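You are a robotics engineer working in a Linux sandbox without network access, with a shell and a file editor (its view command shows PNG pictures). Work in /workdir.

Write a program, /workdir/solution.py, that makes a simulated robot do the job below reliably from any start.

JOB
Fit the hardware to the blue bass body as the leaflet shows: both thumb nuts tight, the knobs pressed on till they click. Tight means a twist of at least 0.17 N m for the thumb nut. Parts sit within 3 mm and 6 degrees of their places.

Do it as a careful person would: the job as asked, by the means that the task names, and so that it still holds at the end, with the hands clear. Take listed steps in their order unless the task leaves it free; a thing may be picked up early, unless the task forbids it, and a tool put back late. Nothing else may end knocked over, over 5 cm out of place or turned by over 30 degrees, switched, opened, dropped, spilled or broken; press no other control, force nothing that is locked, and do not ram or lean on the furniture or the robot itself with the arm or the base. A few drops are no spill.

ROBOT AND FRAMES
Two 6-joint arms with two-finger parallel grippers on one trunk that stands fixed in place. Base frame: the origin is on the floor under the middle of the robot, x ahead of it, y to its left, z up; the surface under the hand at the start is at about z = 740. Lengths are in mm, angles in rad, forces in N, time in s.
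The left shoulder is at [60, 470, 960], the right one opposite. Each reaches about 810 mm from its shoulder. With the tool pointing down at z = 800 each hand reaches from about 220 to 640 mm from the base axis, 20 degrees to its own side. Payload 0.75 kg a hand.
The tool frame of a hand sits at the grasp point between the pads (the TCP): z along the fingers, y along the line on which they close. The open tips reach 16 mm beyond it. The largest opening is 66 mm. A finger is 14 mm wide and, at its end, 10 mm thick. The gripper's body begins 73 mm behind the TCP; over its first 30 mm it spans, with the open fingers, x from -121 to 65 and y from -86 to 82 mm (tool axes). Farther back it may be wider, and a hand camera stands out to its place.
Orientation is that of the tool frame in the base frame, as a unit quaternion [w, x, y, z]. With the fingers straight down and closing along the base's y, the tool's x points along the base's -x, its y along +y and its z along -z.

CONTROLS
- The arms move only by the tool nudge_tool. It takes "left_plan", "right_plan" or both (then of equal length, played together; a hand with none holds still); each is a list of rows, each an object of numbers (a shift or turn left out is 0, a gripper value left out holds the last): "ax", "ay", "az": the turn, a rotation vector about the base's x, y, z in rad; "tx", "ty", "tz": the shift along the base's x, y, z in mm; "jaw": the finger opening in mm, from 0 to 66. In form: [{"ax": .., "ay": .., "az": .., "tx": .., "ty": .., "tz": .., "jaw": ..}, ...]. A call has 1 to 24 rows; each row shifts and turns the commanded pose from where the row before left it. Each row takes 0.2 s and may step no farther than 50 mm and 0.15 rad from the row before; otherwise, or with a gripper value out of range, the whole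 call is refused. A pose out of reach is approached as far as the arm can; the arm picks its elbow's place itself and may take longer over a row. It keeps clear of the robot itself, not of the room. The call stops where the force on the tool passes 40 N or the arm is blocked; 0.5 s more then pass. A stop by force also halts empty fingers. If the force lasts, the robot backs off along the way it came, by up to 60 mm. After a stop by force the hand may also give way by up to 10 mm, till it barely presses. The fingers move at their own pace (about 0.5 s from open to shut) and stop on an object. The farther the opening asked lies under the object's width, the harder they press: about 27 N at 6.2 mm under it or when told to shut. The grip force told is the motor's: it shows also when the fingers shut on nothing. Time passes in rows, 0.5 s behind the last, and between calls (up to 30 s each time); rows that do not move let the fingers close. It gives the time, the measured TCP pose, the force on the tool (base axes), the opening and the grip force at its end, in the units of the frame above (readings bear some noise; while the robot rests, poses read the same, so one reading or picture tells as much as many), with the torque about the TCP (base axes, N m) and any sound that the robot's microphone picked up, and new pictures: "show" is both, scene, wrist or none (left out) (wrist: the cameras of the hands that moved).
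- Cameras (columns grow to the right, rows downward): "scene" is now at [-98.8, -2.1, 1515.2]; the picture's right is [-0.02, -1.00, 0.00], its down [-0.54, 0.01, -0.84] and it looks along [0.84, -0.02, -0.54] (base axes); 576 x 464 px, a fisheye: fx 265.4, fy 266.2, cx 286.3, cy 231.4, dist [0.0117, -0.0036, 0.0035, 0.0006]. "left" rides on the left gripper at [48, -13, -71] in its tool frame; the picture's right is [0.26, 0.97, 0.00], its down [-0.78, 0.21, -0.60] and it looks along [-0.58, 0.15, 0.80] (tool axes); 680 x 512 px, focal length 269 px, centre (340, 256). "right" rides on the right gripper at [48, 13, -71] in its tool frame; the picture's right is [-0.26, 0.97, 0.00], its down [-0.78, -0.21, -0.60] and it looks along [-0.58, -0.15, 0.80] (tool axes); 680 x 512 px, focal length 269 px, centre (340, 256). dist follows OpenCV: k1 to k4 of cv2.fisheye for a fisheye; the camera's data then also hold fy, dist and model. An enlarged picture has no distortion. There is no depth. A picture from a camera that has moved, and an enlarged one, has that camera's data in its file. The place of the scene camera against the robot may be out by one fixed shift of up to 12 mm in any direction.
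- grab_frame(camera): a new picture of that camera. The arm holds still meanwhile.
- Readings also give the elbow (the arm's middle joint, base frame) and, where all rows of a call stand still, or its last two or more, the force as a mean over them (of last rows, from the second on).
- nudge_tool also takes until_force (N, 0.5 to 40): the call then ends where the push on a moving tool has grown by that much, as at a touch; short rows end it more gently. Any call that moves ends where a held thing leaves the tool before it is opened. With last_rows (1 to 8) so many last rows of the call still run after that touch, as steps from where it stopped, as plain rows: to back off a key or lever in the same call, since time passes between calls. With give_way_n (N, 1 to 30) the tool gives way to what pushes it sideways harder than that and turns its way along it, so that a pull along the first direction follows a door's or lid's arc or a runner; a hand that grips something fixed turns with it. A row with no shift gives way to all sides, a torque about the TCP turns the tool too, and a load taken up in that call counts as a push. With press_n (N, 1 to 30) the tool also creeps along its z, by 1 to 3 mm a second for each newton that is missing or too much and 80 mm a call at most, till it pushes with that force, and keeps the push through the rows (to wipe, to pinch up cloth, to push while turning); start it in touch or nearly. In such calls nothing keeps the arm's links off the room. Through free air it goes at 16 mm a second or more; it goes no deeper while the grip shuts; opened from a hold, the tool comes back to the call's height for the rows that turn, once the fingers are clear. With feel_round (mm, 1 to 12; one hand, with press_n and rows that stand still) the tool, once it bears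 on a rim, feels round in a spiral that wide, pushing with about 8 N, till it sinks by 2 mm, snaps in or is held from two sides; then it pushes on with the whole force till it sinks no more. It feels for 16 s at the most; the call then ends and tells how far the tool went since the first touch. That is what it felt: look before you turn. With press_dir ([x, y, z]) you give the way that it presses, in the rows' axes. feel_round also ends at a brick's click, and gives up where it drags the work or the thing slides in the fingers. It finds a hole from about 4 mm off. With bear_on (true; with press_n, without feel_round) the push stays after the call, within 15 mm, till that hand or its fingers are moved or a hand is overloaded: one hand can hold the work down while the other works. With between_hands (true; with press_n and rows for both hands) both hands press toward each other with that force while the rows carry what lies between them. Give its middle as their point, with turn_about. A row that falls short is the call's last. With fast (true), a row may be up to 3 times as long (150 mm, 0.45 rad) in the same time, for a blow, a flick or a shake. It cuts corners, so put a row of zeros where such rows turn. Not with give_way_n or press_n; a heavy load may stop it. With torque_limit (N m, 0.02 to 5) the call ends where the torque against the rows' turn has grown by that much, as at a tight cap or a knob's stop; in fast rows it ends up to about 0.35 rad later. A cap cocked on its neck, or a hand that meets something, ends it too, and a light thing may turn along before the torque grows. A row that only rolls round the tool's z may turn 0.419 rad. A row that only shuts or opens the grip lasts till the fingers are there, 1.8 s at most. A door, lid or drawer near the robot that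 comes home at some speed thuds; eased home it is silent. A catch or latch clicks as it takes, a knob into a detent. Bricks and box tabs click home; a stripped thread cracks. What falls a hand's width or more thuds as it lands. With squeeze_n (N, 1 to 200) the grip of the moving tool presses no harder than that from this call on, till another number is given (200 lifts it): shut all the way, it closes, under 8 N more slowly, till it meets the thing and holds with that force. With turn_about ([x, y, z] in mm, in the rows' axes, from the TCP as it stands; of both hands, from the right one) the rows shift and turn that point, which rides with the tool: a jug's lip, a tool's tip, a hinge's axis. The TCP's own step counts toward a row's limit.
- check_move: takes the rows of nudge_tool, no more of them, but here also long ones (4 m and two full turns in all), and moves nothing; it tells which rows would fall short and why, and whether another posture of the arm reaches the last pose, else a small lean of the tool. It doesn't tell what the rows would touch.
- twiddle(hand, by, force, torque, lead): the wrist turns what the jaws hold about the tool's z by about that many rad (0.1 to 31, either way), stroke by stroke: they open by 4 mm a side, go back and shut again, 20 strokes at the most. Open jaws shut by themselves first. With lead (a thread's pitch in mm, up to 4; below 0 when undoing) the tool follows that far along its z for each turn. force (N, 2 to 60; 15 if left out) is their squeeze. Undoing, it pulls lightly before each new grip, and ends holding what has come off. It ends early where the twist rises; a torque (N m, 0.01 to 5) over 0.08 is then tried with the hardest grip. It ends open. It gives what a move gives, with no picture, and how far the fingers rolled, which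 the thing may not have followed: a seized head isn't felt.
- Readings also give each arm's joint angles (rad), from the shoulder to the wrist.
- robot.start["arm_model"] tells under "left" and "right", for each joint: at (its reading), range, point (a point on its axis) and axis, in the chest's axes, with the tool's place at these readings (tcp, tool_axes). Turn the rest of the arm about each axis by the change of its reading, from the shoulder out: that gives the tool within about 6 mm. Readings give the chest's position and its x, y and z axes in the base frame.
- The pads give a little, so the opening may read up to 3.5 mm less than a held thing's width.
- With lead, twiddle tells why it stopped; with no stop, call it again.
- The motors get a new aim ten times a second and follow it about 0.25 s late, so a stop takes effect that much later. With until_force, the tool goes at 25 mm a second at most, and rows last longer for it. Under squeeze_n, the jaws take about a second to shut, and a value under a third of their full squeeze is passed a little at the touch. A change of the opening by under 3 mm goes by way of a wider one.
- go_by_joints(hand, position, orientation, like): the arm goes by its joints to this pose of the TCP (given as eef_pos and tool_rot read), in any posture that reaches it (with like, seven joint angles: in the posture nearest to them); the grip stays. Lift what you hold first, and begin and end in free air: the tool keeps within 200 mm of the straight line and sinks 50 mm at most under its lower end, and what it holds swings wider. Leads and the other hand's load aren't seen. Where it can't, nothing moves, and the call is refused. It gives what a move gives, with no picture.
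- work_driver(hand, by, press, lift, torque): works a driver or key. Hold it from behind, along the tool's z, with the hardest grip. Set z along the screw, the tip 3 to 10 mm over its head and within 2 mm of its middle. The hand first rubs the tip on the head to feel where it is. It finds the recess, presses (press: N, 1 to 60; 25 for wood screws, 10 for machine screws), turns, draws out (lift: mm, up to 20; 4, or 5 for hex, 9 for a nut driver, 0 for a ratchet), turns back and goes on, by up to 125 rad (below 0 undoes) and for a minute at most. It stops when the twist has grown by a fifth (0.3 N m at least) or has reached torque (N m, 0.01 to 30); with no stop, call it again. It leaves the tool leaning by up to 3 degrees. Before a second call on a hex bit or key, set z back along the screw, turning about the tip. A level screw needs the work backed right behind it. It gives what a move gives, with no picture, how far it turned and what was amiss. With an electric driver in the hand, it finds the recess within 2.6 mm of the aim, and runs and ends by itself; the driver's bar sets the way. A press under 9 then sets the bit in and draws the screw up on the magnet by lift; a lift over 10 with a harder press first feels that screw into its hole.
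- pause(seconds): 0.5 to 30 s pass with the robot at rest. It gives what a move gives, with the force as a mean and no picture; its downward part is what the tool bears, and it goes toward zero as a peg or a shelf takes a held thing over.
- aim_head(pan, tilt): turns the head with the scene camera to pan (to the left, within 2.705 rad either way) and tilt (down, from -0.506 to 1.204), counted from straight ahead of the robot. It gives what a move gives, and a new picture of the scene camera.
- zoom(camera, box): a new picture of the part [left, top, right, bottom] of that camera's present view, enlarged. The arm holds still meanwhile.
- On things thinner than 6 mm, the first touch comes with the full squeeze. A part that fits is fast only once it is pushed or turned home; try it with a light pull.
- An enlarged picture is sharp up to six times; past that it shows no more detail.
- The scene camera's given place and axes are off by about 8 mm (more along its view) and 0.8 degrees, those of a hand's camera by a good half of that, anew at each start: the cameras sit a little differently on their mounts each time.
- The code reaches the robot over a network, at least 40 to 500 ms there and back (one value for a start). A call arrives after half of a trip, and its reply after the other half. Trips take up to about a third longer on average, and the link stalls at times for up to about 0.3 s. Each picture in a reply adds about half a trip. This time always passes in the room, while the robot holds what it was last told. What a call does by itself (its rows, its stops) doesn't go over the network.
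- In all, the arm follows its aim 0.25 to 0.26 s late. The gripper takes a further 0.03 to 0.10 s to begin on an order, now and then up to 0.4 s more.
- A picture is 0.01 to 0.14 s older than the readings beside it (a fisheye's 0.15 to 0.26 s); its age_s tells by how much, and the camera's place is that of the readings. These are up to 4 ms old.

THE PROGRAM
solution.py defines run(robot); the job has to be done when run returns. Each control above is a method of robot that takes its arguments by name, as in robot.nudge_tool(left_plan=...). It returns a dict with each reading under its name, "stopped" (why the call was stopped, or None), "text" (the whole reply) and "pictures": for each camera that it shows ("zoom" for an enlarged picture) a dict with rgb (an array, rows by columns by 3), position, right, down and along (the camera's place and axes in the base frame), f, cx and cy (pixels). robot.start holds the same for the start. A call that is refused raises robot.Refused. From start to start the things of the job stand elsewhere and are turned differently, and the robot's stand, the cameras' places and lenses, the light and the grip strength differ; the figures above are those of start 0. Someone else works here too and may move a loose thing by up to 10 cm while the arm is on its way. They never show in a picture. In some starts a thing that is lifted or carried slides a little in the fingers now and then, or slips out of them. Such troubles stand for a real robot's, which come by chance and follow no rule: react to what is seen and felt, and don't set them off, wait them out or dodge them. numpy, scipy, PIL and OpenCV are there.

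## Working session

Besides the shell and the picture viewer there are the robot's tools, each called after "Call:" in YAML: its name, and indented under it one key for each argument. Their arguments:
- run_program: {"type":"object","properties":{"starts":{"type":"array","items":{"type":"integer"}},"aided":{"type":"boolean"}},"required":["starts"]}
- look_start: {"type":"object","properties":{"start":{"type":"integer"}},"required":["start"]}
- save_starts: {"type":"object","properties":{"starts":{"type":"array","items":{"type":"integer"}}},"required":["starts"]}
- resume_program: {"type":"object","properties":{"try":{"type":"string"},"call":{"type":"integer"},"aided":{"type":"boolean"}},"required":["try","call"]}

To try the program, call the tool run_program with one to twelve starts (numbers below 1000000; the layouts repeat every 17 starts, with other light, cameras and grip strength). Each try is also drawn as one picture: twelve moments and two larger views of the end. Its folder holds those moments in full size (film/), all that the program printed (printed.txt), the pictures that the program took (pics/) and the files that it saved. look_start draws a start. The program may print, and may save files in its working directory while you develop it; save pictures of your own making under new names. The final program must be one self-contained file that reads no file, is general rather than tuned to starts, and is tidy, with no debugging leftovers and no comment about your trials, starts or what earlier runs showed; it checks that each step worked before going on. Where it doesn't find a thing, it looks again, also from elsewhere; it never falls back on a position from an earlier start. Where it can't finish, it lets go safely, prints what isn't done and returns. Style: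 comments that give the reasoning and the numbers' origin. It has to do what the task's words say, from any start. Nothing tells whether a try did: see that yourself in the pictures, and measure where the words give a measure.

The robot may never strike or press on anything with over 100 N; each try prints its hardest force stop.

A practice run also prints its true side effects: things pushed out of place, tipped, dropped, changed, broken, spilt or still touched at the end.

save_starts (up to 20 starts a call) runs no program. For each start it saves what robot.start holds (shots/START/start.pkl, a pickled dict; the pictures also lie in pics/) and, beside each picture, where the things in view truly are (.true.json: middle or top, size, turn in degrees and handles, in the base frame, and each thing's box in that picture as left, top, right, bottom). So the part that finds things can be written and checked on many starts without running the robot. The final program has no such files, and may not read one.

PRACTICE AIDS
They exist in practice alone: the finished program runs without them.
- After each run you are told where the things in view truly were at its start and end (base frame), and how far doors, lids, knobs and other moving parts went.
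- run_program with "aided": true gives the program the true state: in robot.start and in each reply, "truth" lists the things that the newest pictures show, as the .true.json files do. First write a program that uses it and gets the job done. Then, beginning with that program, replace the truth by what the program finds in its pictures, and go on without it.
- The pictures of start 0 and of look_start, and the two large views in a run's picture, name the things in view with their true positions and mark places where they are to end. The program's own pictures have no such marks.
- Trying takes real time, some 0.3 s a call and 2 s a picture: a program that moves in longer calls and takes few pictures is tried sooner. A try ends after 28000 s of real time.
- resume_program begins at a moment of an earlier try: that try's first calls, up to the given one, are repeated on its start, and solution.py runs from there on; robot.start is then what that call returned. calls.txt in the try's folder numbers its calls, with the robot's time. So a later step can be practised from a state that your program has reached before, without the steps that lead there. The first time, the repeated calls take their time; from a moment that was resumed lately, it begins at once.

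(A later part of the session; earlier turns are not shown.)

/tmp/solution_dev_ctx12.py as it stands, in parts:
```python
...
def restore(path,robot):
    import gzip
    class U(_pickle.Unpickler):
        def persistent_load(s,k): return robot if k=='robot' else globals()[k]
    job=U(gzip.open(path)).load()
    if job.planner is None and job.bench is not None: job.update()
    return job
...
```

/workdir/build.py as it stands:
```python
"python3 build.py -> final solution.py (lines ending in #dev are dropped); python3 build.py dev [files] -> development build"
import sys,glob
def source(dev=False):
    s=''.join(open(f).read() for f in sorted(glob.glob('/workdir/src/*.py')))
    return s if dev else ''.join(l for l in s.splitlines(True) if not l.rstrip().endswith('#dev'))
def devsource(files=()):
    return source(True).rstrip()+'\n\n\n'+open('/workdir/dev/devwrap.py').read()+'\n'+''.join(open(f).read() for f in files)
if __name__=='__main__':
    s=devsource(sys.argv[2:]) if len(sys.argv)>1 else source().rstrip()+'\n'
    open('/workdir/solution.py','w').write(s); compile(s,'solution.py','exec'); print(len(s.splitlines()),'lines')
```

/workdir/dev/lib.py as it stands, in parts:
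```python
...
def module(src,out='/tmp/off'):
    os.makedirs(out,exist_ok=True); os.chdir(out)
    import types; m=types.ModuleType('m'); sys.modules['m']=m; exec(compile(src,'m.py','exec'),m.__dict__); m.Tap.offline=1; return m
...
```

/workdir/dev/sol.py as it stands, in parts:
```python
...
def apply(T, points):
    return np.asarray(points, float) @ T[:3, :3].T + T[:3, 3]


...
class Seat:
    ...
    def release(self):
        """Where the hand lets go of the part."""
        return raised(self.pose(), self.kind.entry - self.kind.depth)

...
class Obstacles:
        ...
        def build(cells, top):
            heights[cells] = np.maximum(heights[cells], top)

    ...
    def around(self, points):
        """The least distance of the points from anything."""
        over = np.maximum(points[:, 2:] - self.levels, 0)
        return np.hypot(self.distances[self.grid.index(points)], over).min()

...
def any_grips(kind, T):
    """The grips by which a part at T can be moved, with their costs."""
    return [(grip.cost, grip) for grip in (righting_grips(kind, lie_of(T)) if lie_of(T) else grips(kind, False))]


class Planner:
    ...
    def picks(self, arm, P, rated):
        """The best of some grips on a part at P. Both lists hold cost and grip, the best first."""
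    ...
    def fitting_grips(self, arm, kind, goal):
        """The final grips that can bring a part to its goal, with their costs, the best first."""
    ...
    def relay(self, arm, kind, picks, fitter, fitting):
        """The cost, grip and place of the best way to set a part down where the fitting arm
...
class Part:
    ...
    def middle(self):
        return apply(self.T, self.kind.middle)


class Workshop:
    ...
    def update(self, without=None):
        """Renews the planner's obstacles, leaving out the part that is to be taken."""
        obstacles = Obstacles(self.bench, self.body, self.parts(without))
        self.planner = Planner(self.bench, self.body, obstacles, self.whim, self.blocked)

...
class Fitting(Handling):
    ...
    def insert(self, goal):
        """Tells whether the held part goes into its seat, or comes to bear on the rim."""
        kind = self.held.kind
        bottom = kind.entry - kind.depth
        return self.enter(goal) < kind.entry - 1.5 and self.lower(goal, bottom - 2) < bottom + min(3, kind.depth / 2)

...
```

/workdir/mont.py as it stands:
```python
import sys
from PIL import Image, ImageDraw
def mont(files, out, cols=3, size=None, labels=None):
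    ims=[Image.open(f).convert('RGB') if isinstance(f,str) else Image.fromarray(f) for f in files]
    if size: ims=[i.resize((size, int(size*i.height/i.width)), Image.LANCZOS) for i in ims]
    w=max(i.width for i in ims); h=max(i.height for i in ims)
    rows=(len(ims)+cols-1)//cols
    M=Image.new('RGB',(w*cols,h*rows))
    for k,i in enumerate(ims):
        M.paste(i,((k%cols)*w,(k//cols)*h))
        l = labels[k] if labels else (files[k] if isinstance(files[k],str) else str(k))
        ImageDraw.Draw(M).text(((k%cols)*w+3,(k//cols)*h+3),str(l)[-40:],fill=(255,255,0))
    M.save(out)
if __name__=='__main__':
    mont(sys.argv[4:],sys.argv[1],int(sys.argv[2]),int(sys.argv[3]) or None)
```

View /workdir/pics/m.png

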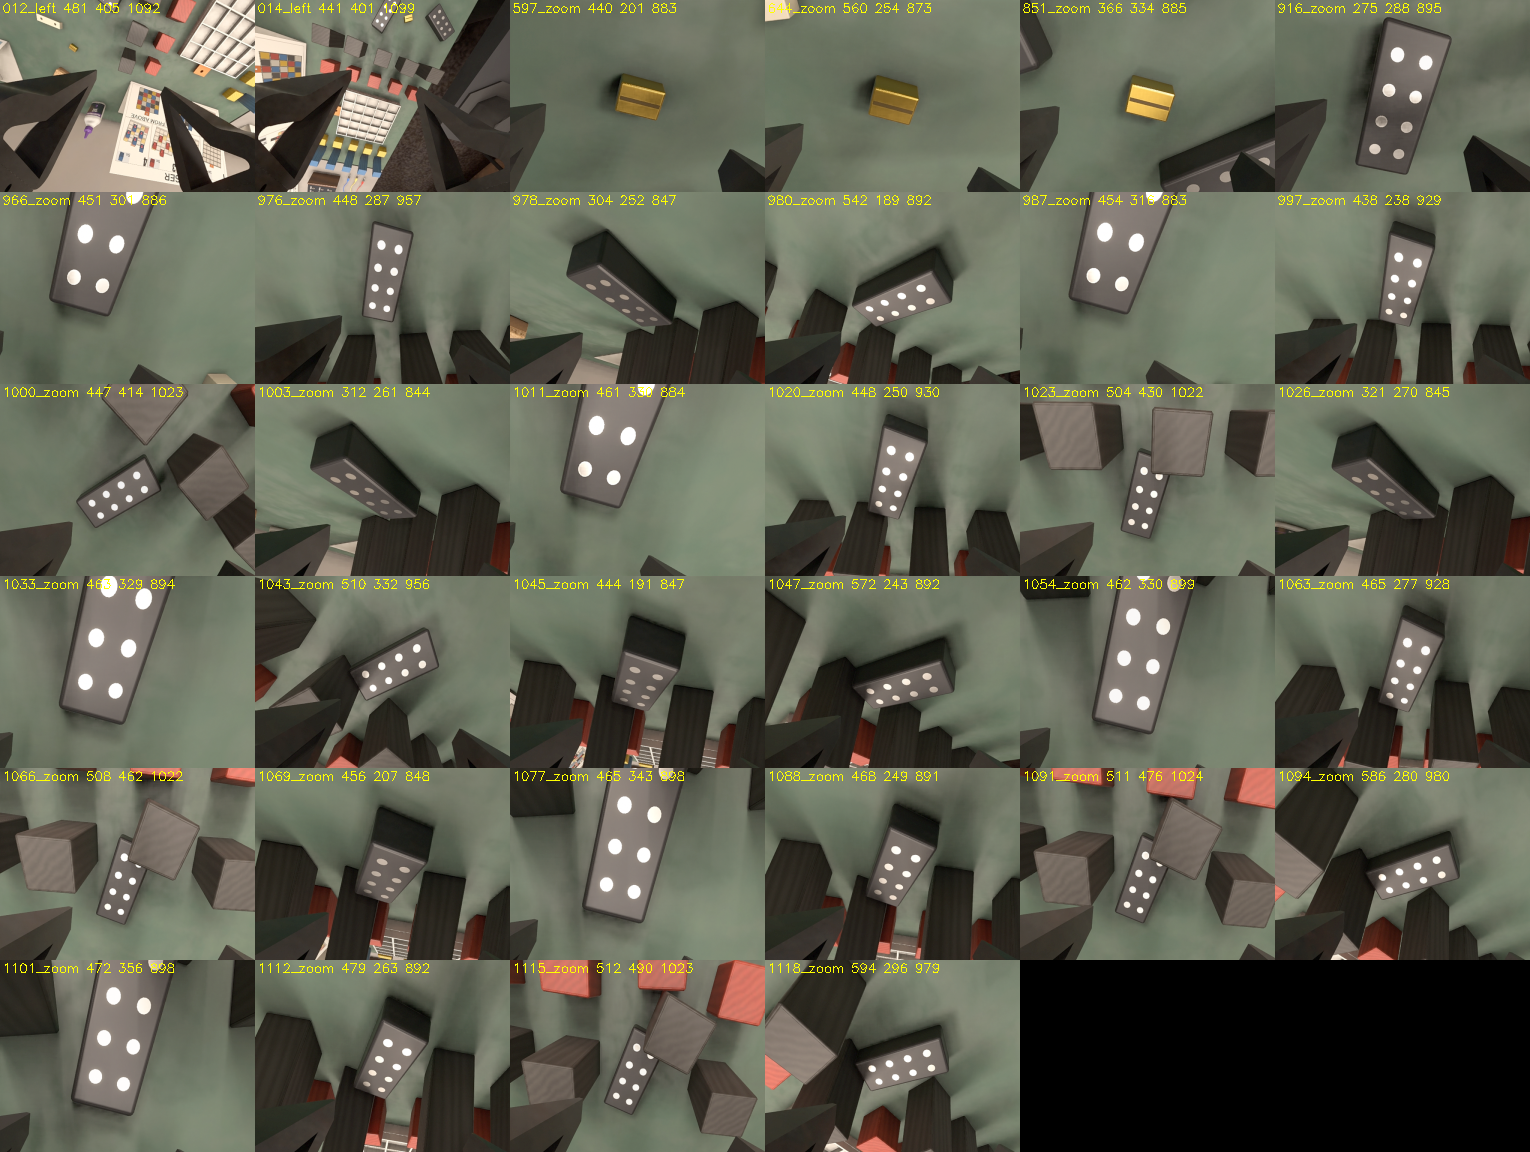

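```bash
cd /workdir && cat > dev/t127.py <<'E'
import sys,time,re; sys.path.insert(0,'/workdir/dev')
from lib import *
m=module(build.devsource([])); os.chdir('/workdir')
for run in sys.argv[1:]:
    fs=sorted(glob.glob(f'runs/{run}/ckpt/*.pkl'))
    if not fs: print(run,'none'); continue
    J=m.restore(fs[0],None); J.blocked=[]; J.whim=0
    for a in J.rig.arms: a.limits[3],a.limits[4,0]=(-1.6,1.6),.15
    part=min((p for p in J.loose if p.kind is m.PICKUP),key=lambda p:np.hypot(*(p.middle()[:2]-(460,311))))
    J.loose=[p for p in J.loose if p is part or p.kind not in (m.SADDLE,m.PICKUP)]
    J.update(without=part); pl=J.planner; arm=J.rig.left
    p=pl.picks(arm,part.T,m.any_grips(m.PICKUP,part.T))
    print(run,part.middle(),len(p),[(round(c,1),round(np.degrees(g.tilt)),round(pl.obstacles.around(m.apply(part.T@g.start,m.HAND)))) for c,g in p[:4]])
    if p:
        fitting=pl.fitting_grips(J.rig.right,m.PICKUP,J.body@J.seats[8].release()); print(' relay',pl.relay(arm,m.PICKUP,p,J.rig.right,fitting)[0],len(fitting))
E
ls -d runs/*start{44,61,78,95} 2>/dev/null | tr '\n' ' '; python3 -W ignore dev/t127.py 029_start95 $(ls -d runs/*start78 | xargs -n1 basename); grep -c . runs/036_start112/calls.txt; ls runs/036_start112/pics | grep -c "left.png"; ls runs/036_start112/pics | grep "left.png" | sort -n | tr '\n' ' '; grep -n "relay\|shove" runs/029_start95/notes.txt | cut -c1-120 | head -12
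```

```text
runs/019_start44 runs/022_start61 runs/025_start78 runs/029_start95 029_start95 [467.79 308.71 753.23] 16 [(np.float64(0.0), 0, 22), (np.float64(0.9), -10, 36), (np.float64(1.6), 0, 26), (np.float64(1.6), 0, 24)]
 relay inf 10
025_start78 [468.76 308.83 753.15] 16 [(np.float64(0.0), 0, 24), (np.float64(0.9), -10, 36), (np.float64(1.6), 0, 27), (np.float64(1.6), 0, 26)]
 relay inf 10
1096
15
000_left.png 005_left.png 007_left.png 009_left.png 012_left.png 014_left.png 018_left.png 020_left.png 686_left.png 688_left.png 690_left.png 692_left.png 694_left.png 697_left.png 699_left.png 58:[141] relay right 4.09 4.09 [ 400.   -440.    740.73    0.      0.      0.  ] tilt 10.0 lands 0.0 0
106:[249] relay right 3.05 3.05 [ 400.   -440.    740.73    0.      0.    -90.  ] tilt -35.0 lands 0.0 0
115:[274] relay right 3.19 3.17 [ 420.   -460.    740.73    0.      0.    -90.  ] tilt -35.0 lands 0.0 0
124:[295] relay right 2.63 2.42 [ 400.   -460.    740.73    0.      0.     90.  ] tilt -24.0 lands 0.0 0
175:[418] relay left 2.67 0.0 [280.     0.   740.73   0.     0.   -80.  ] tilt 0.0 lands 0.0 0
186:[455] relay left 14.72 6.12 [340.     0.   782.73   0.     0.   -80.  ] tilt -24.0 lands 108.0 2
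195:[485] relay left 12.88 6.63 [ 360.      0.    782.73    0.      0.   -140.  ] tilt -35.0 lands 95.0 4
204:[512] relay left 13.47 6.68 [360.     0.   782.73   0.     0.    40.  ] tilt -35.0 lands 95.0 3
233:[577] relay left 4.0 0.0 [280.     0.   740.73   0.     0.   100.  ] tilt 0.0 lands 0.0 0
262:[631] relay left 5.71 1.5 [280.     0.   740.73   0.     0.   100.  ] tilt 10.0 lands 0.0 0
291:[688] relay left 4.0 0.0 [280.     0.   740.73   0.     0.   100.  ] tilt 0.0 lands 0.0 0
325:[746] relay left 1.82 0.0 [360.   -40.   782.73   0.     0.   -80.  ] tilt -10.0 lands 0.0 0
```

```bash
cd /workdir && wc -l src/*.py && cat src/85_fetch.py
```

```text
   112 src/10_geometry.py
   315 src/20_edges.py
   190 src/30_things.py
   202 src/40_arm.py
    65 src/50_calibration.py
   232 src/55_bench.py
   146 src/60_rig.py
   271 src/70_plan.py
   277 src/80_job.py
   180 src/82_search.py
   186 src/85_fetch.py
   163 src/87_fit.py
    49 src/88_tighten.py
   164 src/90_run.py
  2552 total


# ---------------------------------------------------------------------------
# Fetching the parts
# ---------------------------------------------------------------------------

class Handling(Searching):
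    def sight_part(self, arm, part):
        """Gives a loose part's pose as it is seen from right above it."""
        kind, view, fallen = part.kind, self.rig.look(arm, part.points(), 10), lie_of(part.T) > 0

        def fitted(T, height):
            return Fit([view], kind.shape, T, kind.doubt(T, 4, height, 0.5 + 0.2 * lean_of(T), 3))

        # A small outline, or one without the top's marks, tells the height worse than the map does.
        height = 0.3 if fallen else min(1.5, kind.size[0] / 45)
        fit = fitted(part.T, height)
        note("hover", kind.name, [round(float(fit.support), 2)], fit.count, tw(inverse(part.T) @ fit.T)); draw(fit, [view], "hover_" + kind.name)  #dev
        for turn, margin in [((0, 0, np.pi), 0.04)] * (kind.turns == 1) + [((np.pi, 0, 0), 0.15)] * fallen:
            other = fitted(part.T @ turn_about(kind.middle, turn), height)
            if self.convincing(other) and other.support > fit.support + margin:
                part.T = self.settled(kind, other.T)
                raise Trouble("it lies the other way round")
        # Dark bevels make a part look smaller, which a greater distance makes up for.
        if not self.convincing(fit) and not self.convincing(fitted(fit.T, 4)):
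            self.lose(part)
            raise Trouble("it is no longer where it was")
        return fit.T

    def lose(self, part):
        self.loose.remove(part)
        self.last_seen = [part.middle()]

    @contextlib.contextmanager
    def noting_blocks(self, T):
        """If the hand is blocked on its way to T, later plans shun that pose."""
        try:
            yield
        except Blocked:
            self.blocked.append(T)
            raise

    def descend(self, arm, T, height, opening):
        """Brings the fingers down to T from this height over it."""
        self.rig.approach(arm, raised(T, height), tolerance(2, 5, 2, 2), step=15, jaw=opening)
        self.rig.approach(arm, T, tolerance(0.9, 1, 1, 1.2), PAD, step=5)
        note("grip at", deg6(arm.error(T, PAD)))  #dev

    def reach_for(self, arm, part, start, opening):
        """Lowers the fingers to a pose in the part's frame, as the part is seen from above; gives that pose."""
        self.update()
        self.travel(arm, hovering(part.T @ start))
        T = self.sight_part(arm, part) @ start
        with self.noting_blocks(T):
            self.descend(arm, T, np.ptp(part.points()[:, 2]), opening)
        return T

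    def pick(self, arm, part, grip):
        self.grasp(arm, part, grip, self.reach_for(arm, part, grip.start, grip.opening))

    def grasp(self, arm, part, grip, T):
        """Shuts the fingers, which were sent to T, on a part and lifts it."""
        self.lose(part)
        self.rig.set_jaw(arm, 0, squeeze_n=FULL)
        note("width", arm.width, arm.grip)  #dev
        if not grip.width - 3.5 < arm.width < grip.span + 2.5:
            raise Trouble("the fingers missed it")
        # Shutting squares and centres the part between the fingers, but doesn't move it along them.
        part.arm, part.grip, part.T = arm, grip, inverse(grip.T)
        part.T[[0, 2], 3] += (inverse(arm.tool()) @ T)[[0, 2]] @ np.r_[PAD, 1] - PAD[[0, 2]]
        self.held = part
        self.update()
        self.rig.line(arm, raised(T, 35), 10)

    def gripping(self):
        return self.held is not None and self.held.arm.width > 0.6 * self.held.grip.width

    def check_hold(self):
        """Sees how the part lies in the fingers now, and tells whether that could be made out.
        It may have slid along the pads, or turned about the line between them."""
        part, arm = self.held, self.held.arm
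        if not self.gripping():
            raise Trouble(f"the {part.kind.name} has left the fingers")
        view = self.rig.look(arm, apply(arm.tool(), part.points()), 12)
        view.camera = arm.mount
        to_part, fits = adjoint(inverse(part.T) @ pose(PAD - (0, 0, 4))), []
        for mm, degrees in ((1.2, 1.5), (4, 9)):
            cov = to_part @ spread((mm, 0.6, mm), (degrees / 3, degrees, degrees / 3)) @ to_part.T
            fits.append(Fit([view], part.kind.shape, part.T, cov))
            note("held", part.kind.name, fits[-1].support, fits[-1].count, tw(inverse(part.T) @ fits[-1].T), arm.width); draw(fits[-1], [view], "held%d" % mm)  #dev
        # A match that lies beyond the fingertips is false, since they do hold the part.
        fit = self.likelier(*fits) if apply(fits[1].T, part.kind.points)[:, 2].min() < TIP - 2 else fits[0]
        if self.convincing(fit):
            part.T = fit.T
        return self.convincing(fit)

    def let_go(self):
        arm = self.held.arm
        self.rig.relax(arm)
        self.held = None
        self.rig.set_jaw(arm, min(OPEN, arm.width + 6), squeeze_n=FULL)
        self.rig.lift(arm, 25)

    def set_down(self, place):
        part, arm = self.held, self.held.arm
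        self.travel(arm, raised(place @ part.grip.landing @ inverse(part.T), 35))
        seen = self.check_hold()
        T = place @ part.grip.landing @ inverse(part.T)
        with self.noting_blocks(T):
            self.rig.approach(arm, raised(T, 4 if seen else 15), tolerance(2, 1.5, 1.5, 2), part.T[:3, 3])
            self.rig.line(arm, raised(T, -1.5), 2, free=False)
        note("set down", deg6(arm.error(T, part.T[:3, 3])))  #dev
        if not self.gripping():
            raise Trouble(f"the {part.kind.name} has left the fingers")
        now = arm.tool() @ part.T
        self.last_seen.insert(0, apply(now, part.kind.middle))
        self.let_go()
        if seen and np.allclose(part.grip.landing, np.eye(4)):
            self.last_seen = []
            self.adopt(Part(part.kind, flat_pose(*now[:2, 3], place[2, 3], yaw_of(now))))

    def put_away(self):
        """Sets the held part down on a free place, so that it can be taken anew."""
        part, options = self.held, []
        for place in itertools.islice(self.planner.free_places(part.kind, (part.arm, self.rig.right)), 600):
            options.append(self.planner.placing(part.arm, part.kind, part.grip, place, part.T))
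            if options[-1][0] < 5 + self.whim + len(options) / 20:
                break
        cost, end = min(options, key=lambda option: option[0], default=(np.inf, None))
        if cost == np.inf:
            raise Trouble(f"there is no room to set the {part.kind.name} down")
        self.set_down(end)

    def shove(self, part):
        """Pushes a part that can't be gripped where it lies to where it can, or else farthest from there."""
        kind, rig, options, ends = part.kind, self.rig, [], {}
        grips_there = any_grips(kind, part.T)
        self.update(without=part)
        for arm in rig.arms:
            for cost, start, opening, shift in self.planner.shoves(arm, kind, part.T):
                if tuple(shift) not in ends:
                    there = pose(shift) @ part.T
                    picks = [pick for hand in rig.arms for pick in self.planner.picks(hand, there, grips_there)]
                    ends[tuple(shift)] = min([pick[0] for pick in picks] + [35 - np.linalg.norm(shift) / 6])
                cost += ends[tuple(shift)] + np.linalg.norm(shift) / 30 + self.whim * RANDOM.random()
                options.append((cost, arm, start, opening, shift))
        if not options:
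            raise Trouble(f"the {kind.name} can be neither gripped nor pushed")
        _, arm, start, opening, shift = min(options, key=lambda option: option[0])
        note("shove", _, arm.side, shift, opening)  #dev
        T = self.reach_for(arm, part, start, opening)
        self.lose(part)
        self.last_seen.insert(0, part.middle() + shift)
        rig.line(arm, pose(shift) @ T, 4, free=False)
        rig.line(arm, pose(shift - 6 * unit(shift)) @ T, 4, free=False)
        rig.lift(arm, 40)

    def fetch(self, seat):
        """Gets a part for a seat into the right hand, or a step nearer to that; the nearest
        comes first, since one that has gone astray may be in the way."""
        goal = self.body @ seat.release()
        parts = [part for part in self.loose if part.kind is seat.kind]
        parts.sort(key=lambda part: np.linalg.norm(part.middle() - goal[:3, 3]))
        if not any(self.bring(part, goal) for part in parts):
            self.shove(parts[0])

    def bring(self, part, goal):
        """A part that the right hand can't take in a grip that suits its seat is first set
        down where it can. Tells whether there was a way."""
        kind, right, lie = part.kind, self.rig.right, lie_of(part.T)
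        self.update(without=part)
        fitting = self.planner.fitting_grips(right, kind, goal)
        direct = [] if lie else self.planner.picks(right, part.T, fitting)
        note("direct", kind.name, tw(part.T), fitting[0][0] if fitting else None, direct[0][0] if direct else None)  #dev
        if not direct or direct[0][0] > fitting[0][0] + 6 + self.whim:
            options = [(arm, self.planner.picks(arm, part.T, any_grips(kind, part.T))) for arm in self.rig.arms]
            for arm, picks in sorted(options, key=lambda option: option[1][0][0] if option[1] else np.inf):
                cost, grip, place = self.planner.relay(arm, kind, picks, right, fitting)
                if cost < (direct[0][0] if direct else np.inf):
                    note("relay", arm.side, cost, picks[0][0], tw(place), "tilt", np.degrees(grip.tilt), "lands", tilt_of(grip.landing), lie_of(grip.rests))  #dev
                    self.pick(arm, part, grip)
                    self.set_down(place)
                    return True
        if direct:
            self.pick(right, part, direct[0][1])
        return bool(direct)
```

```bash
cd /workdir && cat src/70_plan.py
```

```text
# ---------------------------------------------------------------------------
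# Planning grips and routes
# ---------------------------------------------------------------------------

RANDOM = np.random.default_rng(0)
GAZE = unit(np.array([-0.26, 0, 1]))  # the middle of what the open fingers leave in sight (tool axes)
# Slanting fingers reach farther; beyond these tilts one of the hand's cameras would touch the bench.
TILTS = np.radians([0, 10, -10, 20, -20, 24, -24, 27, -27, 30, -30, 33, -35, 36, 40, 44, 48, 52])
RIGHTING = (85, 72, 60, 47)  # by so many degrees the hand may turn a part that has fallen over


def hovering(T):
    """From so high over a grip the camera sees the part clear of the fingers. Where these
    slant it has to be lower, or the part would drop out of the picture."""
    return raised(T, min(55, 62 * abs(T[2, 2])))


def alike(kind, T):
    """The poses in which a part looks as it does at T."""
    count = kind.turns or 12
    return [T @ flat_pose(yaw=2 * np.pi * k / count) for k in range(count)]


class Grip:
    """The fingers come to `start`, open by `opening`, and hold the part at T, shut to `width`.
    Both are poses of the tool in the part's frame; they differ if the fingers come askew and
    turn the part square to them. The lowest corner of their tips is level with `point`. A part
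    that lies at `lying` when it is taken is let go at `landing`, and topples from there to `rests`."""

    def __init__(self, point, heading, tilt, skew, width, pad=PAD[0], lying=np.eye(4)):
        # The hold is 4 mm up the pads; leaning lowers a corner of their 10 mm wide tips.
        point = point + np.array([0, 0, 4 * np.cos(tilt) + 5 * abs(np.sin(tilt))])
        self.T, self.start = (inverse(lying) @ pose(point - axes @ (pad, 0, TIP - 4), axes)
                              for axes in (tool_axes(heading, tilt), tool_axes(heading + skew, tilt)))
        self.landing = self.rests = np.eye(4)
        self.width, self.tilt = width, tilt
        self.span = (width + 14 * abs(np.sin(skew))) / np.cos(skew)
        self.opening = min(OPEN, self.span + 12)
        self.cost = 5 * abs(tilt) + 6 * abs(skew)


@functools.cache
def grips(kind, final):
    """The ways to hold an upright part. A final grip is the one that fits it, so it is nearly
    upright and leaves room for the seat's rim; for a nut it is on the axis of the wrist's roll."""
    rounds = np.radians(np.arange(0, 360, 15))
    if final and kind is NUT:
        return [Grip(kind.hold, heading, 0, 0, kind.width, pad=0.3) for heading in rounds]
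    hold = kind.hold if final or kind is PLATE else np.minimum(kind.hold, (99, 99, 5.5))
    found = []
    for across in (0, 1) if kind.turns and not final else [kind.across]:
        width, length = kind.size[across], kind.size[1 - across]
        headings = np.pi / 2 * (1 - across) + np.array([0, np.pi]) if kind.turns else rounds
        # Beyond the diagonal, the fingers would turn the part the wrong way.
        skews = [s for s in np.radians([0, 15, -15, 30, -30, 45, -45]) if abs(s) < np.arctan2(length, width) - 0.15]
        shifts = [k * min(0.3 * length, 20) * np.eye(3)[1 - across] for k in (0, 1, -1)]
        if final or not kind.turns:
            skews, shifts = [0], shifts[:1]
        if not final and kind not in (BRIDGE, PLATE):
            shifts += [shift + (0, 0, 2.5) for shift in shifts] + [np.array([0, 0, kind.size[2] - 2.5 - hold[2]])]
        for heading, tilt, skew, shift in itertools.product(headings, TILTS[:5] if final else TILTS, skews, shifts):
            grip = Grip(hold + shift, heading, tilt, skew, width)
            grip.cost += 2.5 * np.count_nonzero(shift[:2]) + shift[2]
            if grip.span < OPEN - 8:
                found.append(grip)
    if kind is BRIDGE and not final:
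        # Where it lies against something, the fingers still fit into its outer wells, round the ribs.
        for heading, tilt in itertools.product((np.pi / 2, -np.pi / 2), TILTS[:5]):
            grip = Grip((0, -0.85, 5), heading, tilt, 0, 40.5)
            grip.opening, grip.cost = 46.5, grip.cost + 8
            found.append(grip)
    return sorted(found, key=lambda grip: grip.cost)


@functools.cache
def righting_grips(kind, lie, angles=RIGHTING + (0,)):
    """The ways to take a part that has fallen over, and to set it down turned so far toward
    upright that it topples the rest of the way. One on its top gets onto its side first.
    Where there is no room for that, it is only moved, if need be by its very top."""
    lying, found = kind.resting(LIES[lie]), []
    size, on_top = np.ptp(apply(lying, kind.points), axis=0), lie == len(LIES) - 1
    pivots = np.vstack([np.eye(2, 3), -np.eye(2, 3)]) if on_top else [unit(rotation_vector(LIES[lie][:3, :3]))]
    for pivot, degrees in itertools.product(pivots, angles):
        excess = degrees - np.degrees(np.arctan2(size[:2] @ abs(pivot[1::-1]), size[2]))
        if degrees and excess < 9:
            continue
        landing, rests = (flat_pose(*kind.middle[:2]) @ kind.resting(pose(axes=rotation(-angle * pivot)) @ lying)
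                          for angle in np.radians([degrees, 90 * (degrees > 0)]))
        # A round part on its side would be squeezed out by fingers that don't reach below its axis.
        higher = size[2] - (9 if degrees else 2.5) if kind.turns or on_top else size[2] / 2 - 3
        for quarter, tilt, height in itertools.product(range(4), TILTS, (size[2] / 2 - 5, higher)):
            grip = Grip((0, 0, height), quarter * np.pi / 2, tilt, 0, size[1 - quarter % 2], lying=lying)
            grip.landing, grip.rests = landing, rests
            grip.cost += 100 / excess if degrees else 13
            lowest = [apply(landing @ grip.T, points)[:, 2].min() for points in (HAND, finger_points(grip.opening))]
            if grip.span < OPEN - 4 and lowest[0] > 8 and lowest[1] > 0.5:
                found.append(grip)
    return sorted(found, key=lambda grip: grip.cost)


def any_grips(kind, T):
    """The grips by which a part at T can be moved, with their costs."""
    return [(grip.cost, grip) for grip in (righting_grips(kind, lie_of(T)) if lie_of(T) else grips(kind, False))]


class Planner:
    """A new attempt is to go another way: up to `whim` is added to the grips' costs at random,
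    and the poses of the tool that have proved `blocked` are shunned."""

    def __init__(self, bench, body, obstacles, whim, blocked):
        self.bench, self.body, self.obstacles, self.whim, self.blocked = bench, body, obstacles, whim, blocked
        self.rightings = {}

    def strain(self, arm, T, jaw):
        """The cost of working at T: infinite if it can't be done, else growing with a lack of
        room and with an elbow that is nearly straight or a joint near its end. The very rim
        of the arm's reach is used only after two attempts have failed."""
        if not arm.may_reach(T):
            return np.inf
        hand = self.obstacles.around(apply(T, HAND))
        fingers = self.obstacles.beside(apply(T, finger_points(jaw)))
        easy = self.whim < 2
        q = arm.joints_for(T, easy=easy) if hand > 3 and fingers > 1 else None
        if q is None or arm.joints_for(hovering(T), q, easy) is None:
            return np.inf
        shunned = sum(max(0, 12 - np.linalg.norm((T - other) @ (0, 30, -40, 1)) / 2) for other in self.blocked)
        cramped = max(0, 22 - hand) / 3 + max(0, 8 - fingers) / 1.5
        stretched = 5 * max(0, 0.9 - q[2]) + 2 * max(0, abs(q[5]) - 2.2) + 40 * max(0, 1 - arm.leeway(q))
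        return shunned + cramped + stretched

    def picks(self, arm, P, rated):
        """The best of some grips on a part at P. Both lists hold cost and grip, the best first."""
        found = []
        for cost, grip in rated:
            if len(found) >= 16 and cost > found[0][0] + 3:
                break
            cost += self.strain(arm, P @ grip.start, grip.opening) + self.whim * RANDOM.random()
            if cost < np.inf:
                found = sorted(found + [(cost, grip)], key=lambda pick: pick[0])
        return found[:16]

    def righting(self, arm, kind, P):
        """The cost of taking a part at P so as to turn it upright; 30 stands for no way."""
        key = (arm, P.round(2).tobytes())
        if lie_of(P) and key not in self.rightings:
            best = 30
            for grip in righting_grips(kind, lie_of(P), RIGHTING):
                if grip.cost < best:
                    best = min(best, grip.cost + self.strain(arm, P @ grip.start, grip.opening))
            self.rightings[key] = best
        return self.rightings.get(key, 0)

    def placing(self, arm, kind, grip, goal, held=None):
        """The cost of bringing a part to the goal in this grip, and the turn that suits best.
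        `held` is the part's pose in the hand, where that has been seen."""
        tool = grip.landing @ (grip.T if held is None else inverse(held))
        options = [(self.strain(arm, T @ tool, grip.width + 2), T) for T in alike(kind, goal)]
        options = [(cost + (cost < np.inf and self.righting(arm, kind, T @ grip.rests)), T) for cost, T in options]
        return min(options, key=lambda option: option[0])

    def fitting_grips(self, arm, kind, goal):
        """The final grips that can bring a part to its goal, with their costs, the best first."""
        known, rated = {}, []
        for grip in grips(kind, True):
            key = grip if kind.turns else grip.tilt
            if key not in known:
                known[key] = self.placing(arm, kind, grip, goal)[0]
            rated.append((grip.cost + known[key], grip))
        return sorted((pair for pair in rated if pair[0] < np.inf), key=lambda pair: pair[0])

    def free_places(self, kind, arms):
        """Poses for a part on the bare bench or on the body's flat face, those first that have
        most room and that the arms reach with most ease."""
        grid, obstacles = self.bench.grid, self.obstacles
        face = grid.distance(~grid.polygon(apply(self.body, BODY_OUTLINE), False)) > 14
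        for pocket in POCKETS + [NECK_POCKET]:
            face &= ~grid.polygon(apply(self.body, pocket_corners(pocket, 6)))
        ease = np.max([abs(np.linalg.norm(grid.xy - arm.shoulder[:2], axis=2) - 400) for arm in arms], 0)
        spots = []
        for flat, z in ((self.bench.inland > 20, self.bench.level), (face, self.body[2, 3])):
            from_things = obstacles.distances[..., np.searchsorted(obstacles.levels, z + 1)]
            room = np.minimum(grid.distance(~flat) + 20, from_things)
            score = np.where(flat & (room > 20) & (ease < 250), ease - 2 * np.minimum(room, 60), np.inf)[::10, ::10]
            spots += [(value, xy, z, flat) for value, xy in zip(score.ravel(), grid.xy[::10, ::10].reshape(-1, 2))
                      if value < np.inf]
        for _, xy, z, flat in sorted(spots, key=lambda spot: spot[0] + 10 * self.whim * RANDOM.random()):
            for degrees in range(0, 360 // kind.turns, 20) if kind.turns else [0]:
                T = flat_pose(*xy, z, np.radians(degrees)) @ kind.resting(np.eye(4))
                under = apply(T, kind.points[kind.points[:, 2] == 0])
                if flat[grid.index(under)].all() and obstacles.beside(under) > 14:
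                    yield T

    def relay(self, arm, kind, picks, fitter, fitting):
        """The cost, grip and place of the best way to set a part down where the fitting arm
        can take it in one of the fitting grips."""
        best, count = (np.inf, None, None), 0
        for place in itertools.islice(self.free_places(kind, (arm, fitter)), 600 if picks else 0):
            onward = self.picks(fitter, place, fitting[:24])
            for cost, grip in picks if onward else ():
                if cost + onward[0][0] < best[0]:
                    placing, end = self.placing(arm, kind, grip, place)
                    best = min(best, (cost + placing + onward[0][0], grip, end), key=lambda option: option[0])
            count += best[0] < np.inf
            if count > (40 if kind.turns else 3):
                break
        return best

    def shoves(self, arm, kind, P):
        """The ways to push a part at P along one of its sides with the edges of both fingers,
        each as cost, the tool's first pose in the part's frame, the opening and the shift."""
        points, middle = apply(P, kind.points), apply(P, kind.middle)
        core = points - 5 * unit((points - middle) * (1, 1, 0)) + (0, 0, 3)  # it may graze what it lies against
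        side = P[:2, np.argmin(abs(P[2, :3]))]
        for heading in np.arctan2(side[1], side[0]) + np.radians(range(0, 360, 90 if kind.turns else 30)):
            ahead, across, _ = rotation((0, 0, heading)).T
            opening = min(36, 0.4 * np.ptp(points @ across))
            tip = middle + ahead * (((points - middle) @ ahead).min() - 13)
            tip[2] = points[:, 2].min() + min(kind.hold[2], 3)
            starts = [pose(tip + (0, 0, 5 * abs(np.sin(tilt))) - axes @ PAD, axes) for tilt in TILTS[:5]
                      for axes in (tool_axes(heading, tilt), tool_axes(heading + np.pi, tilt))]
            for shift in np.outer(range(20, 121, 20), ahead):
                if self.obstacles.beside(core + shift) == 0 or self.bench.margin(core + shift) < 15:
                    break
                for T in starts:
                    cost = self.strain(arm, T, opening) + self.strain(arm, pose(shift + 8 * ahead) @ T, opening)
                    if cost < np.inf:
                        yield cost + tilt_of(T @ LIES[-1]) / 10, inverse(P) @ T, opening, shift + 8 * ahead

    def viewpoints(self, arm, target, distance):
        """Poses of the tool from which its camera looks at the target: the steepest first, and
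        from farther off where there is no room."""
        bearing = np.arctan2(*(target - arm.shoulder)[1::-1])
        points = np.vstack([HAND, finger_points(OPEN)])
        for stretch, tilt, turn in corners((1, 1.3, 1.7), (0, 20, -20, 35, 50), (0, 45, -45, 90, -90, 135, -135)):
            axes = tool_axes(bearing + np.radians(turn), np.radians(tilt))
            T = pose(target - axes @ (GAZE * distance * stretch + arm.mount[:3, 3]), axes)
            if self.obstacles.around(apply(T, points)) > 25 and arm.joints_for(T) is not None:
                yield T

    def route(self, arm, goal, points):
        """Joint angles that lead to the goal with room round the given points of the tool's
        frame: by as low a way as there is, drawn in toward the robot if need be."""
        end = arm.joints_for(goal, easy=False)
        if end is None:
            raise Trouble("a pose is out of reach")
        home = np.array([340.0, 0.6 * arm.shoulder[1]])
        for room, inward, level in corners((20, 6), (0, 0.35, 0.8), (0, 70, 100, 130, 170, 220, 280, 340)):
            legs = []
            for T, q in ((arm.tool(), arm.q), (goal, end)):
                rise = max(0, self.bench.level + level - T[2, 3])
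                ways = [raised(T, z) for z in np.linspace(0, rise, int(rise / 60) + 2)[1:]]
                ways += [flat_pose(*inward * (home - T[:2, 3])) @ ways[-1]] * int(inward > 0)
                legs.append([arm.joints_for(way, q, easy=False) for way in ways if not np.allclose(way, T, atol=2)])
            path = legs[0] + legs[1][::-1] + [end]
            if all(q is not None for q in path) and self.clear(arm, path, points, room):
                return path
        raise Trouble("no clear route")

    def clear(self, arm, path, points, room):
        """Whether a path keeps this room. Right over a cramped end, it need keep no more than is there."""
        ends = [apply(arm.tool(q), points) for q in (arm.q, path[-1])]
        gaps = [self.obstacles.around(end) - 3 for end in ends]
        for a, b in zip([arm.q] + path, path):
            for q in np.linspace(a, b, int((abs(b - a) / (1, 1, 1, 2, 2, 4)).max() / 0.025) + 2)[1:]:
                now = apply(arm.tool(q), points)
                needed = min(gap + 0.2 * abs(now - end)[:, :2].max() for gap, end in zip(gaps, ends))
                if self.obstacles.around(now) < min(room, needed):
                    return False
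        return True
```

```bash
cd /workdir && cat src/55_bench.py
```

```text
# ---------------------------------------------------------------------------
# The bench: where the body lies, what else stands on it, and how high
# ---------------------------------------------------------------------------

BENCH = 740.0  # its height as the task gives it; the calibration refines it


class Grid:
    """Square cells over all that the arms can reach."""

    def __init__(self, cell):
        self.cell, self.corner = cell, np.array([100.0, -900.0])
        xs, ys = np.arange(self.corner[0], 900, cell), np.arange(self.corner[1], 650, cell)
        self.xy = np.stack(np.meshgrid(xs, ys, indexing="ij"), -1)
        self.shape = self.xy.shape[:2]

    def index(self, points):
        cells = np.rint((np.asarray(points)[..., :2] - self.corner) / self.cell).astype(int)
        return tuple(np.moveaxis(np.clip(cells, 0, np.array(self.shape) - 1), -1, 0))

    def polygon(self, points, convex=True):
        """The cells under a polygon, or under the convex hull of some points."""
        cells = np.rint((points[:, 1::-1] - self.corner[::-1]) / self.cell * 16).astype(np.int32)
        outline = cv2.convexHull(cells) if convex else cells
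        return cv2.fillPoly(np.zeros(self.shape, np.uint8), [outline], 1, shift=4) > 0

    def distance(self, cells):
        """Each cell's distance in mm from the nearest of the given ones."""
        return cv2.distanceTransform((~cells).astype(np.uint8), cv2.DIST_L2, 5) * self.cell

    def seen(self, view, image, z):
        """What an image of the view holds for each cell at the level z; zero out of sight."""
        lens = np.array([[view.f, 0, view.centre[0] - 0.5], [0, view.f, view.centre[1] - 0.5], [0, 0, 1]])
        plane = np.array([[0, self.cell, self.corner[0]], [self.cell, 0, self.corner[1]], [0, 0, z], [0, 0, 1]])
        H = lens @ inverse(view.camera)[:3] @ plane
        values = cv2.warpPerspective(image, H, self.shape[::-1], flags=cv2.INTER_NEAREST | cv2.WARP_INVERSE_MAP)
        values[np.add.outer(H[2, 1] * np.arange(self.shape[0]), H[2, 0] * np.arange(self.shape[1])) + H[2, 2] < 1] = 0
        return values


def tint(colours):
    """Logarithms of red and of blue against green, which light and shade leave alone."""
    logs = np.log(colours + 3)
    return logs[..., 0] - logs[..., 1], logs[..., 2] - logs[..., 1]


def find_body(views, level):
    """Slides and turns the body's outline over the blue in each view, laid out from above.
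    Gives the best pose and the share of the pattern that agrees there."""
    grid, half, middle = Grid(5.0), 58, np.array([0.0, 95.0])
    pattern = np.zeros((2 * half + 1,) * 2, np.float32)

    def fill(polygon, value):
        cv2.fillPoly(pattern, [np.rint((polygon - middle)[:, ::-1] / grid.cell + half).astype(np.int32)], value)

    fill(BODY_OUTLINE[:, :2], 1)
    pattern[(ndimage.distance_transform_edt(pattern == 0) < 5) & (pattern == 0)] = -1
    for pocket in POCKETS + [NECK_POCKET]:
        fill(pocket_corners(pocket)[:, :2], -1)
    maps = []
    for view in views:
        red, blue = tint(view.smooth)
        maps.append(grid.seen(view, np.where(blue - red > 0.5, 1, -1).astype(np.float32) * view.open, level))
    evidence = np.clip(np.sum(maps, 0) / 1.5, -1, 1)
    best = (-1.0, None)
    for degrees in range(0, 360, 3):
        turn = cv2.getRotationMatrix2D((half, half), degrees, 1)
        kernel = cv2.warpAffine(pattern, turn, pattern.shape) / abs(pattern).sum()
        score = cv2.filter2D(evidence, -1, kernel, borderType=cv2.BORDER_CONSTANT)
        cell = np.unravel_index(score.argmax(), score.shape)
        if score[cell] > best[0]:
            best = (score[cell], flat_pose(*grid.xy[cell], level, np.radians(degrees)) @ flat_pose(*-middle))
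    return best[1], best[0]


class Spot:
    """Something that lies about: its middle, the direction and size of its footprint, its colour."""

    def __init__(self, xy, z, colour):
        (x, y), (a, b), degrees = cv2.minAreaRect(xy.astype(np.float32))
        self.xy, self.middle, self.colour = xy, np.array([x, y, z]), colour
        self.yaw = np.radians(degrees + 90 * (b > a))
        self.size = np.array([max(a, b), min(a, b)])

    def unlike(self, kind):
        """How badly it matches a kind of part; below 1 is a fair match. What is hidden behind
        a thing counts to its footprint, so too large a one weighs less than too small a one."""
        excess = self.size - kind.size[:2]
        misfit = np.where(excess > 0, excess / 30, -excess / (6 + 0.15 * kind.size[:2]))
        return misfit.sum() + (self.colour != kind.colour)


class Bench:
    """Wherever a view shows the bench's own colour, nothing stands in the line of sight. So
    several views carve out the free space, and what is left are the things, of whatever sort."""

    LEVELS = [0, 8, 16, 22, 28, 34, 45, 60, 80, 110, 140, 170, 200, 250]
    UNKNOWN = 400.0
    WALL_GAP = 15.0  # the bench stands about 20 mm off the walls

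    def __init__(self, views, body, known):
        self.grid = grid = Grid(2.0)
        self.level = body[2, 3] - BODY_HEIGHT
        from_body = grid.distance(grid.polygon(apply(body, BODY_OUTLINE), False))
        colours = [self.relative_colours(view, views, (from_body > 20) & (from_body < 120)) for view in views]
        masks = [self.bare(view, colour) for view, colour in zip(views, colours)]
        free = [sum(grid.seen(view, mask, self.level + z) for view, mask in zip(views, masks)) > 0 for z in self.LEVELS]
        self.top = grid.polygon(grid.xy[self.largest(free[0])])
        self.inland = grid.distance(~self.top)
        standing = ~free[1] & (self.inland > 7) & (from_body > 6)
        tallest = self.tallest(standing)
        self.loose = np.select([seen | (tallest <= z) for seen, z in zip(free, self.LEVELS)], self.LEVELS, self.UNKNOWN)
        front = np.cumsum(self.top, 0) == 0  # between the bench and the robot, which keeps clear of itself
        self.loose[(grid.distance(self.top) > self.WALL_GAP) & ~(front & self.top.any(0))] = self.UNKNOWN
        for points in known:
            near = grid.distance(grid.polygon(points)) < 8
            self.loose[near], standing[near] = 0, False
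        labels, count = ndimage.label(ndimage.binary_opening(standing, np.ones((4, 4))))
        tops = [grid.seen(view, np.dstack([colour, view.open]), self.level + 15)
                for view, colour in zip(views, colours)]
        self.spots = [Spot(grid.xy[labels == k], self.level, self.colour_at(tops, labels == k))
                      for k in range(1, count + 1) if (labels == k).sum() * grid.cell ** 2 < 12000]

    def tallest(self, standing):
        """Bounds the heights where no view shows the bench behind a thing. Nothing stands
        over 3.5 times as high as it is wide, and what is over 130 mm wide and long is a
        leaflet: a tent card, which leans back by 28 degrees and so rises less than 2.2 in 1."""
        inside = self.grid.distance(~standing)
        labels, count = ndimage.label(standing)
        half_widths = np.r_[0, ndimage.maximum(inside, labels, np.arange(1, count + 1))]
        cards = half_widths[labels] > 65
        behind_foot = ndimage.maximum_filter1d(np.cumsum(cards, 0) * self.grid.cell, 41, axis=1)
        return np.where(cards, 2.2 * behind_foot, 7 * ndimage.maximum_filter(inside, 25) * standing)

    @staticmethod
    def largest(cells):
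        labels = ndimage.label(cells)[0]
        return labels == 1 + np.bincount(labels.ravel())[1:].argmax()

    def relative_colours(self, view, views, round_body):
        """Red tint, blue tint and brightness against the bench as this camera renders it."""
        seen = functools.partial(self.grid.seen, z=self.level)
        bench = np.vstack([seen(other, other.smooth)[round_body & (seen(other, other.open) > 0)]
                           for other in views if other.arm is view.arm])
        soft = cv2.GaussianBlur(view.smooth, (0, 0), 0.8)
        tints = [own - np.median(usual) for own, usual in zip(tint(soft), tint(bench))]
        return np.dstack(tints + [view.smooth.mean(2) / np.median(bench.mean(1))]).astype(np.float32)

    @staticmethod
    def bare(view, colour):
        """The pixels that show the bench. Grey things are 0.15 less green than it is; gloss
        takes up to 0.07 off it, and shadows up to two thirds of its brightness."""
        red, blue, brightness = np.moveaxis(colour, -1, 0)
        like = (abs((red + blue) / 2 + 0.02) < 0.1) & (abs(red - blue) < 0.15)
        like &= (brightness > 0.33) & (brightness < 1.8) & (view.open > 0)
        # A flat line of sight would turn a small error of the camera's pose into a large one.
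        pixels, eye = np.dstack(np.meshgrid(*map(np.arange, like.shape[::-1]))), view.camera[:3, 3]
        steep = np.linalg.norm(view.on_level(pixels, BENCH) - eye, axis=2) < 2 * (eye[2] - BENCH)
        labels = ndimage.label(ndimage.binary_opening(like & steep, np.ones((5, 5))))[0]
        large = (labels > 0) & (np.bincount(labels.ravel())[labels] > 400)
        return ndimage.binary_erosion(large, np.ones((3, 3))).astype(np.uint8)

    @staticmethod
    def colour_at(tops, cells):
        core = ndimage.binary_erosion(cells, iterations=2)
        samples = np.vstack([top[core if core.any() else cells] for top in tops])
        red, blue, brightness = samples[samples[:, 3] >= samples[:, 3].max(), :3].T
        if np.percentile(red - blue, 75) > 0.5:  # quartiles, as glare bleaches a thing in some of the views
            return "brass"
        return "dark" if np.percentile(brightness, 25) < 1.0 and np.median(red + blue) > 0 else "light"

    def margin(self, points):
        """How far the points stay inside the bench's edge."""
        return self.inland[self.grid.index(points)].min()

    def newcomers(self, earlier, kind):
        """The points at which something stands that an earlier map hasn't, those first that are
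        most like such a part in size. That finds it even where it touches another thing."""
        new = (self.loose > 8) & (self.inland > 7) & (self.grid.distance(earlier.loose > 8) > 4)
        labels, count = ndimage.label(ndimage.binary_opening(new, np.ones((4, 4))))
        cells = [self.grid.xy[labels == k] for k in range(1, count + 1)]
        cells.sort(key=lambda xy: abs(np.log(len(xy) * self.grid.cell ** 2 / kind.size[:2].prod())))
        return [np.r_[xy.mean(0), self.level] for xy in cells]

    def take(self, points):
        """Forgets the spot of a part that is now known by its shape, with what it hid."""
        from_part = self.grid.distance(self.grid.polygon(points))
        for spot in [spot for spot in self.spots if from_part[self.grid.index(spot.xy)].min() == 0]:
            self.spots.remove(spot)
            self.loose[(self.grid.distance(self.grid.polygon(spot.xy)) < 9) & (from_part < 45)] = 0


class Obstacles:
    """Heights of, and distances from, all that stands about: the unknown things, the body
    with its pockets and pegs, the known parts as (kind, pose), and the robot itself."""

    def __init__(self, bench, body, parts):
        grid = self.grid = bench.grid
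        heights = np.full(grid.shape, bench.level)

        def build(cells, top):
            heights[cells] = np.maximum(heights[cells], top)

        build(grid.distance(grid.polygon(apply(body, BODY_OUTLINE), False)) < 2.5, body[2, 3])
        for pocket in POCKETS + [NECK_POCKET]:
            heights[grid.polygon(apply(body, pocket_corners(pocket, -2)))] = body[2, 3] - pocket[4]
        pieces = [apply(body, turned([(3, 0), (3, 12.4)], x, y, 8)) for x, y in PEGS]
        for piece in pieces + [apply(T, piece) for kind, T in parts for piece in kind.shape.pieces]:
            build(grid.polygon(piece), bench.level + 2 * np.ceil((piece[:, 2].max() - bench.level) / 2 - 0.2))
        self.ground = heights.copy()
        heights = np.maximum(heights, bench.loose + bench.level)
        # The robot refuses poses at its platform and round its shoulders (found with check_move).
        build(grid.xy[..., 0] < 195, 850)
        build(np.hypot(grid.xy[..., 0] - 60, abs(grid.xy[..., 1]) - 470) < 115, 1060)
        self.levels = np.unique(heights)
        self.distances = np.stack([grid.distance(heights >= z) for z in self.levels], -1)

    def around(self, points):
        """The least distance of the points from anything."""
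        over = np.maximum(points[:, 2:] - self.levels, 0)
        return np.hypot(self.distances[self.grid.index(points)], over).min()

    def beside(self, points):
        """The least distance sideways, from the things that stand higher than a point."""
        return np.where(self.levels > points[:, 2:] + 0.5, self.distances[self.grid.index(points)], 99).min()

    def floor(self, points, percentile=70):
        """The height at which something over these points would lie, as a rule. The unknown
        things don't count, as it may be one of them."""
        return np.percentile(self.ground[self.grid.index(points)], percentile, axis=-1)
```

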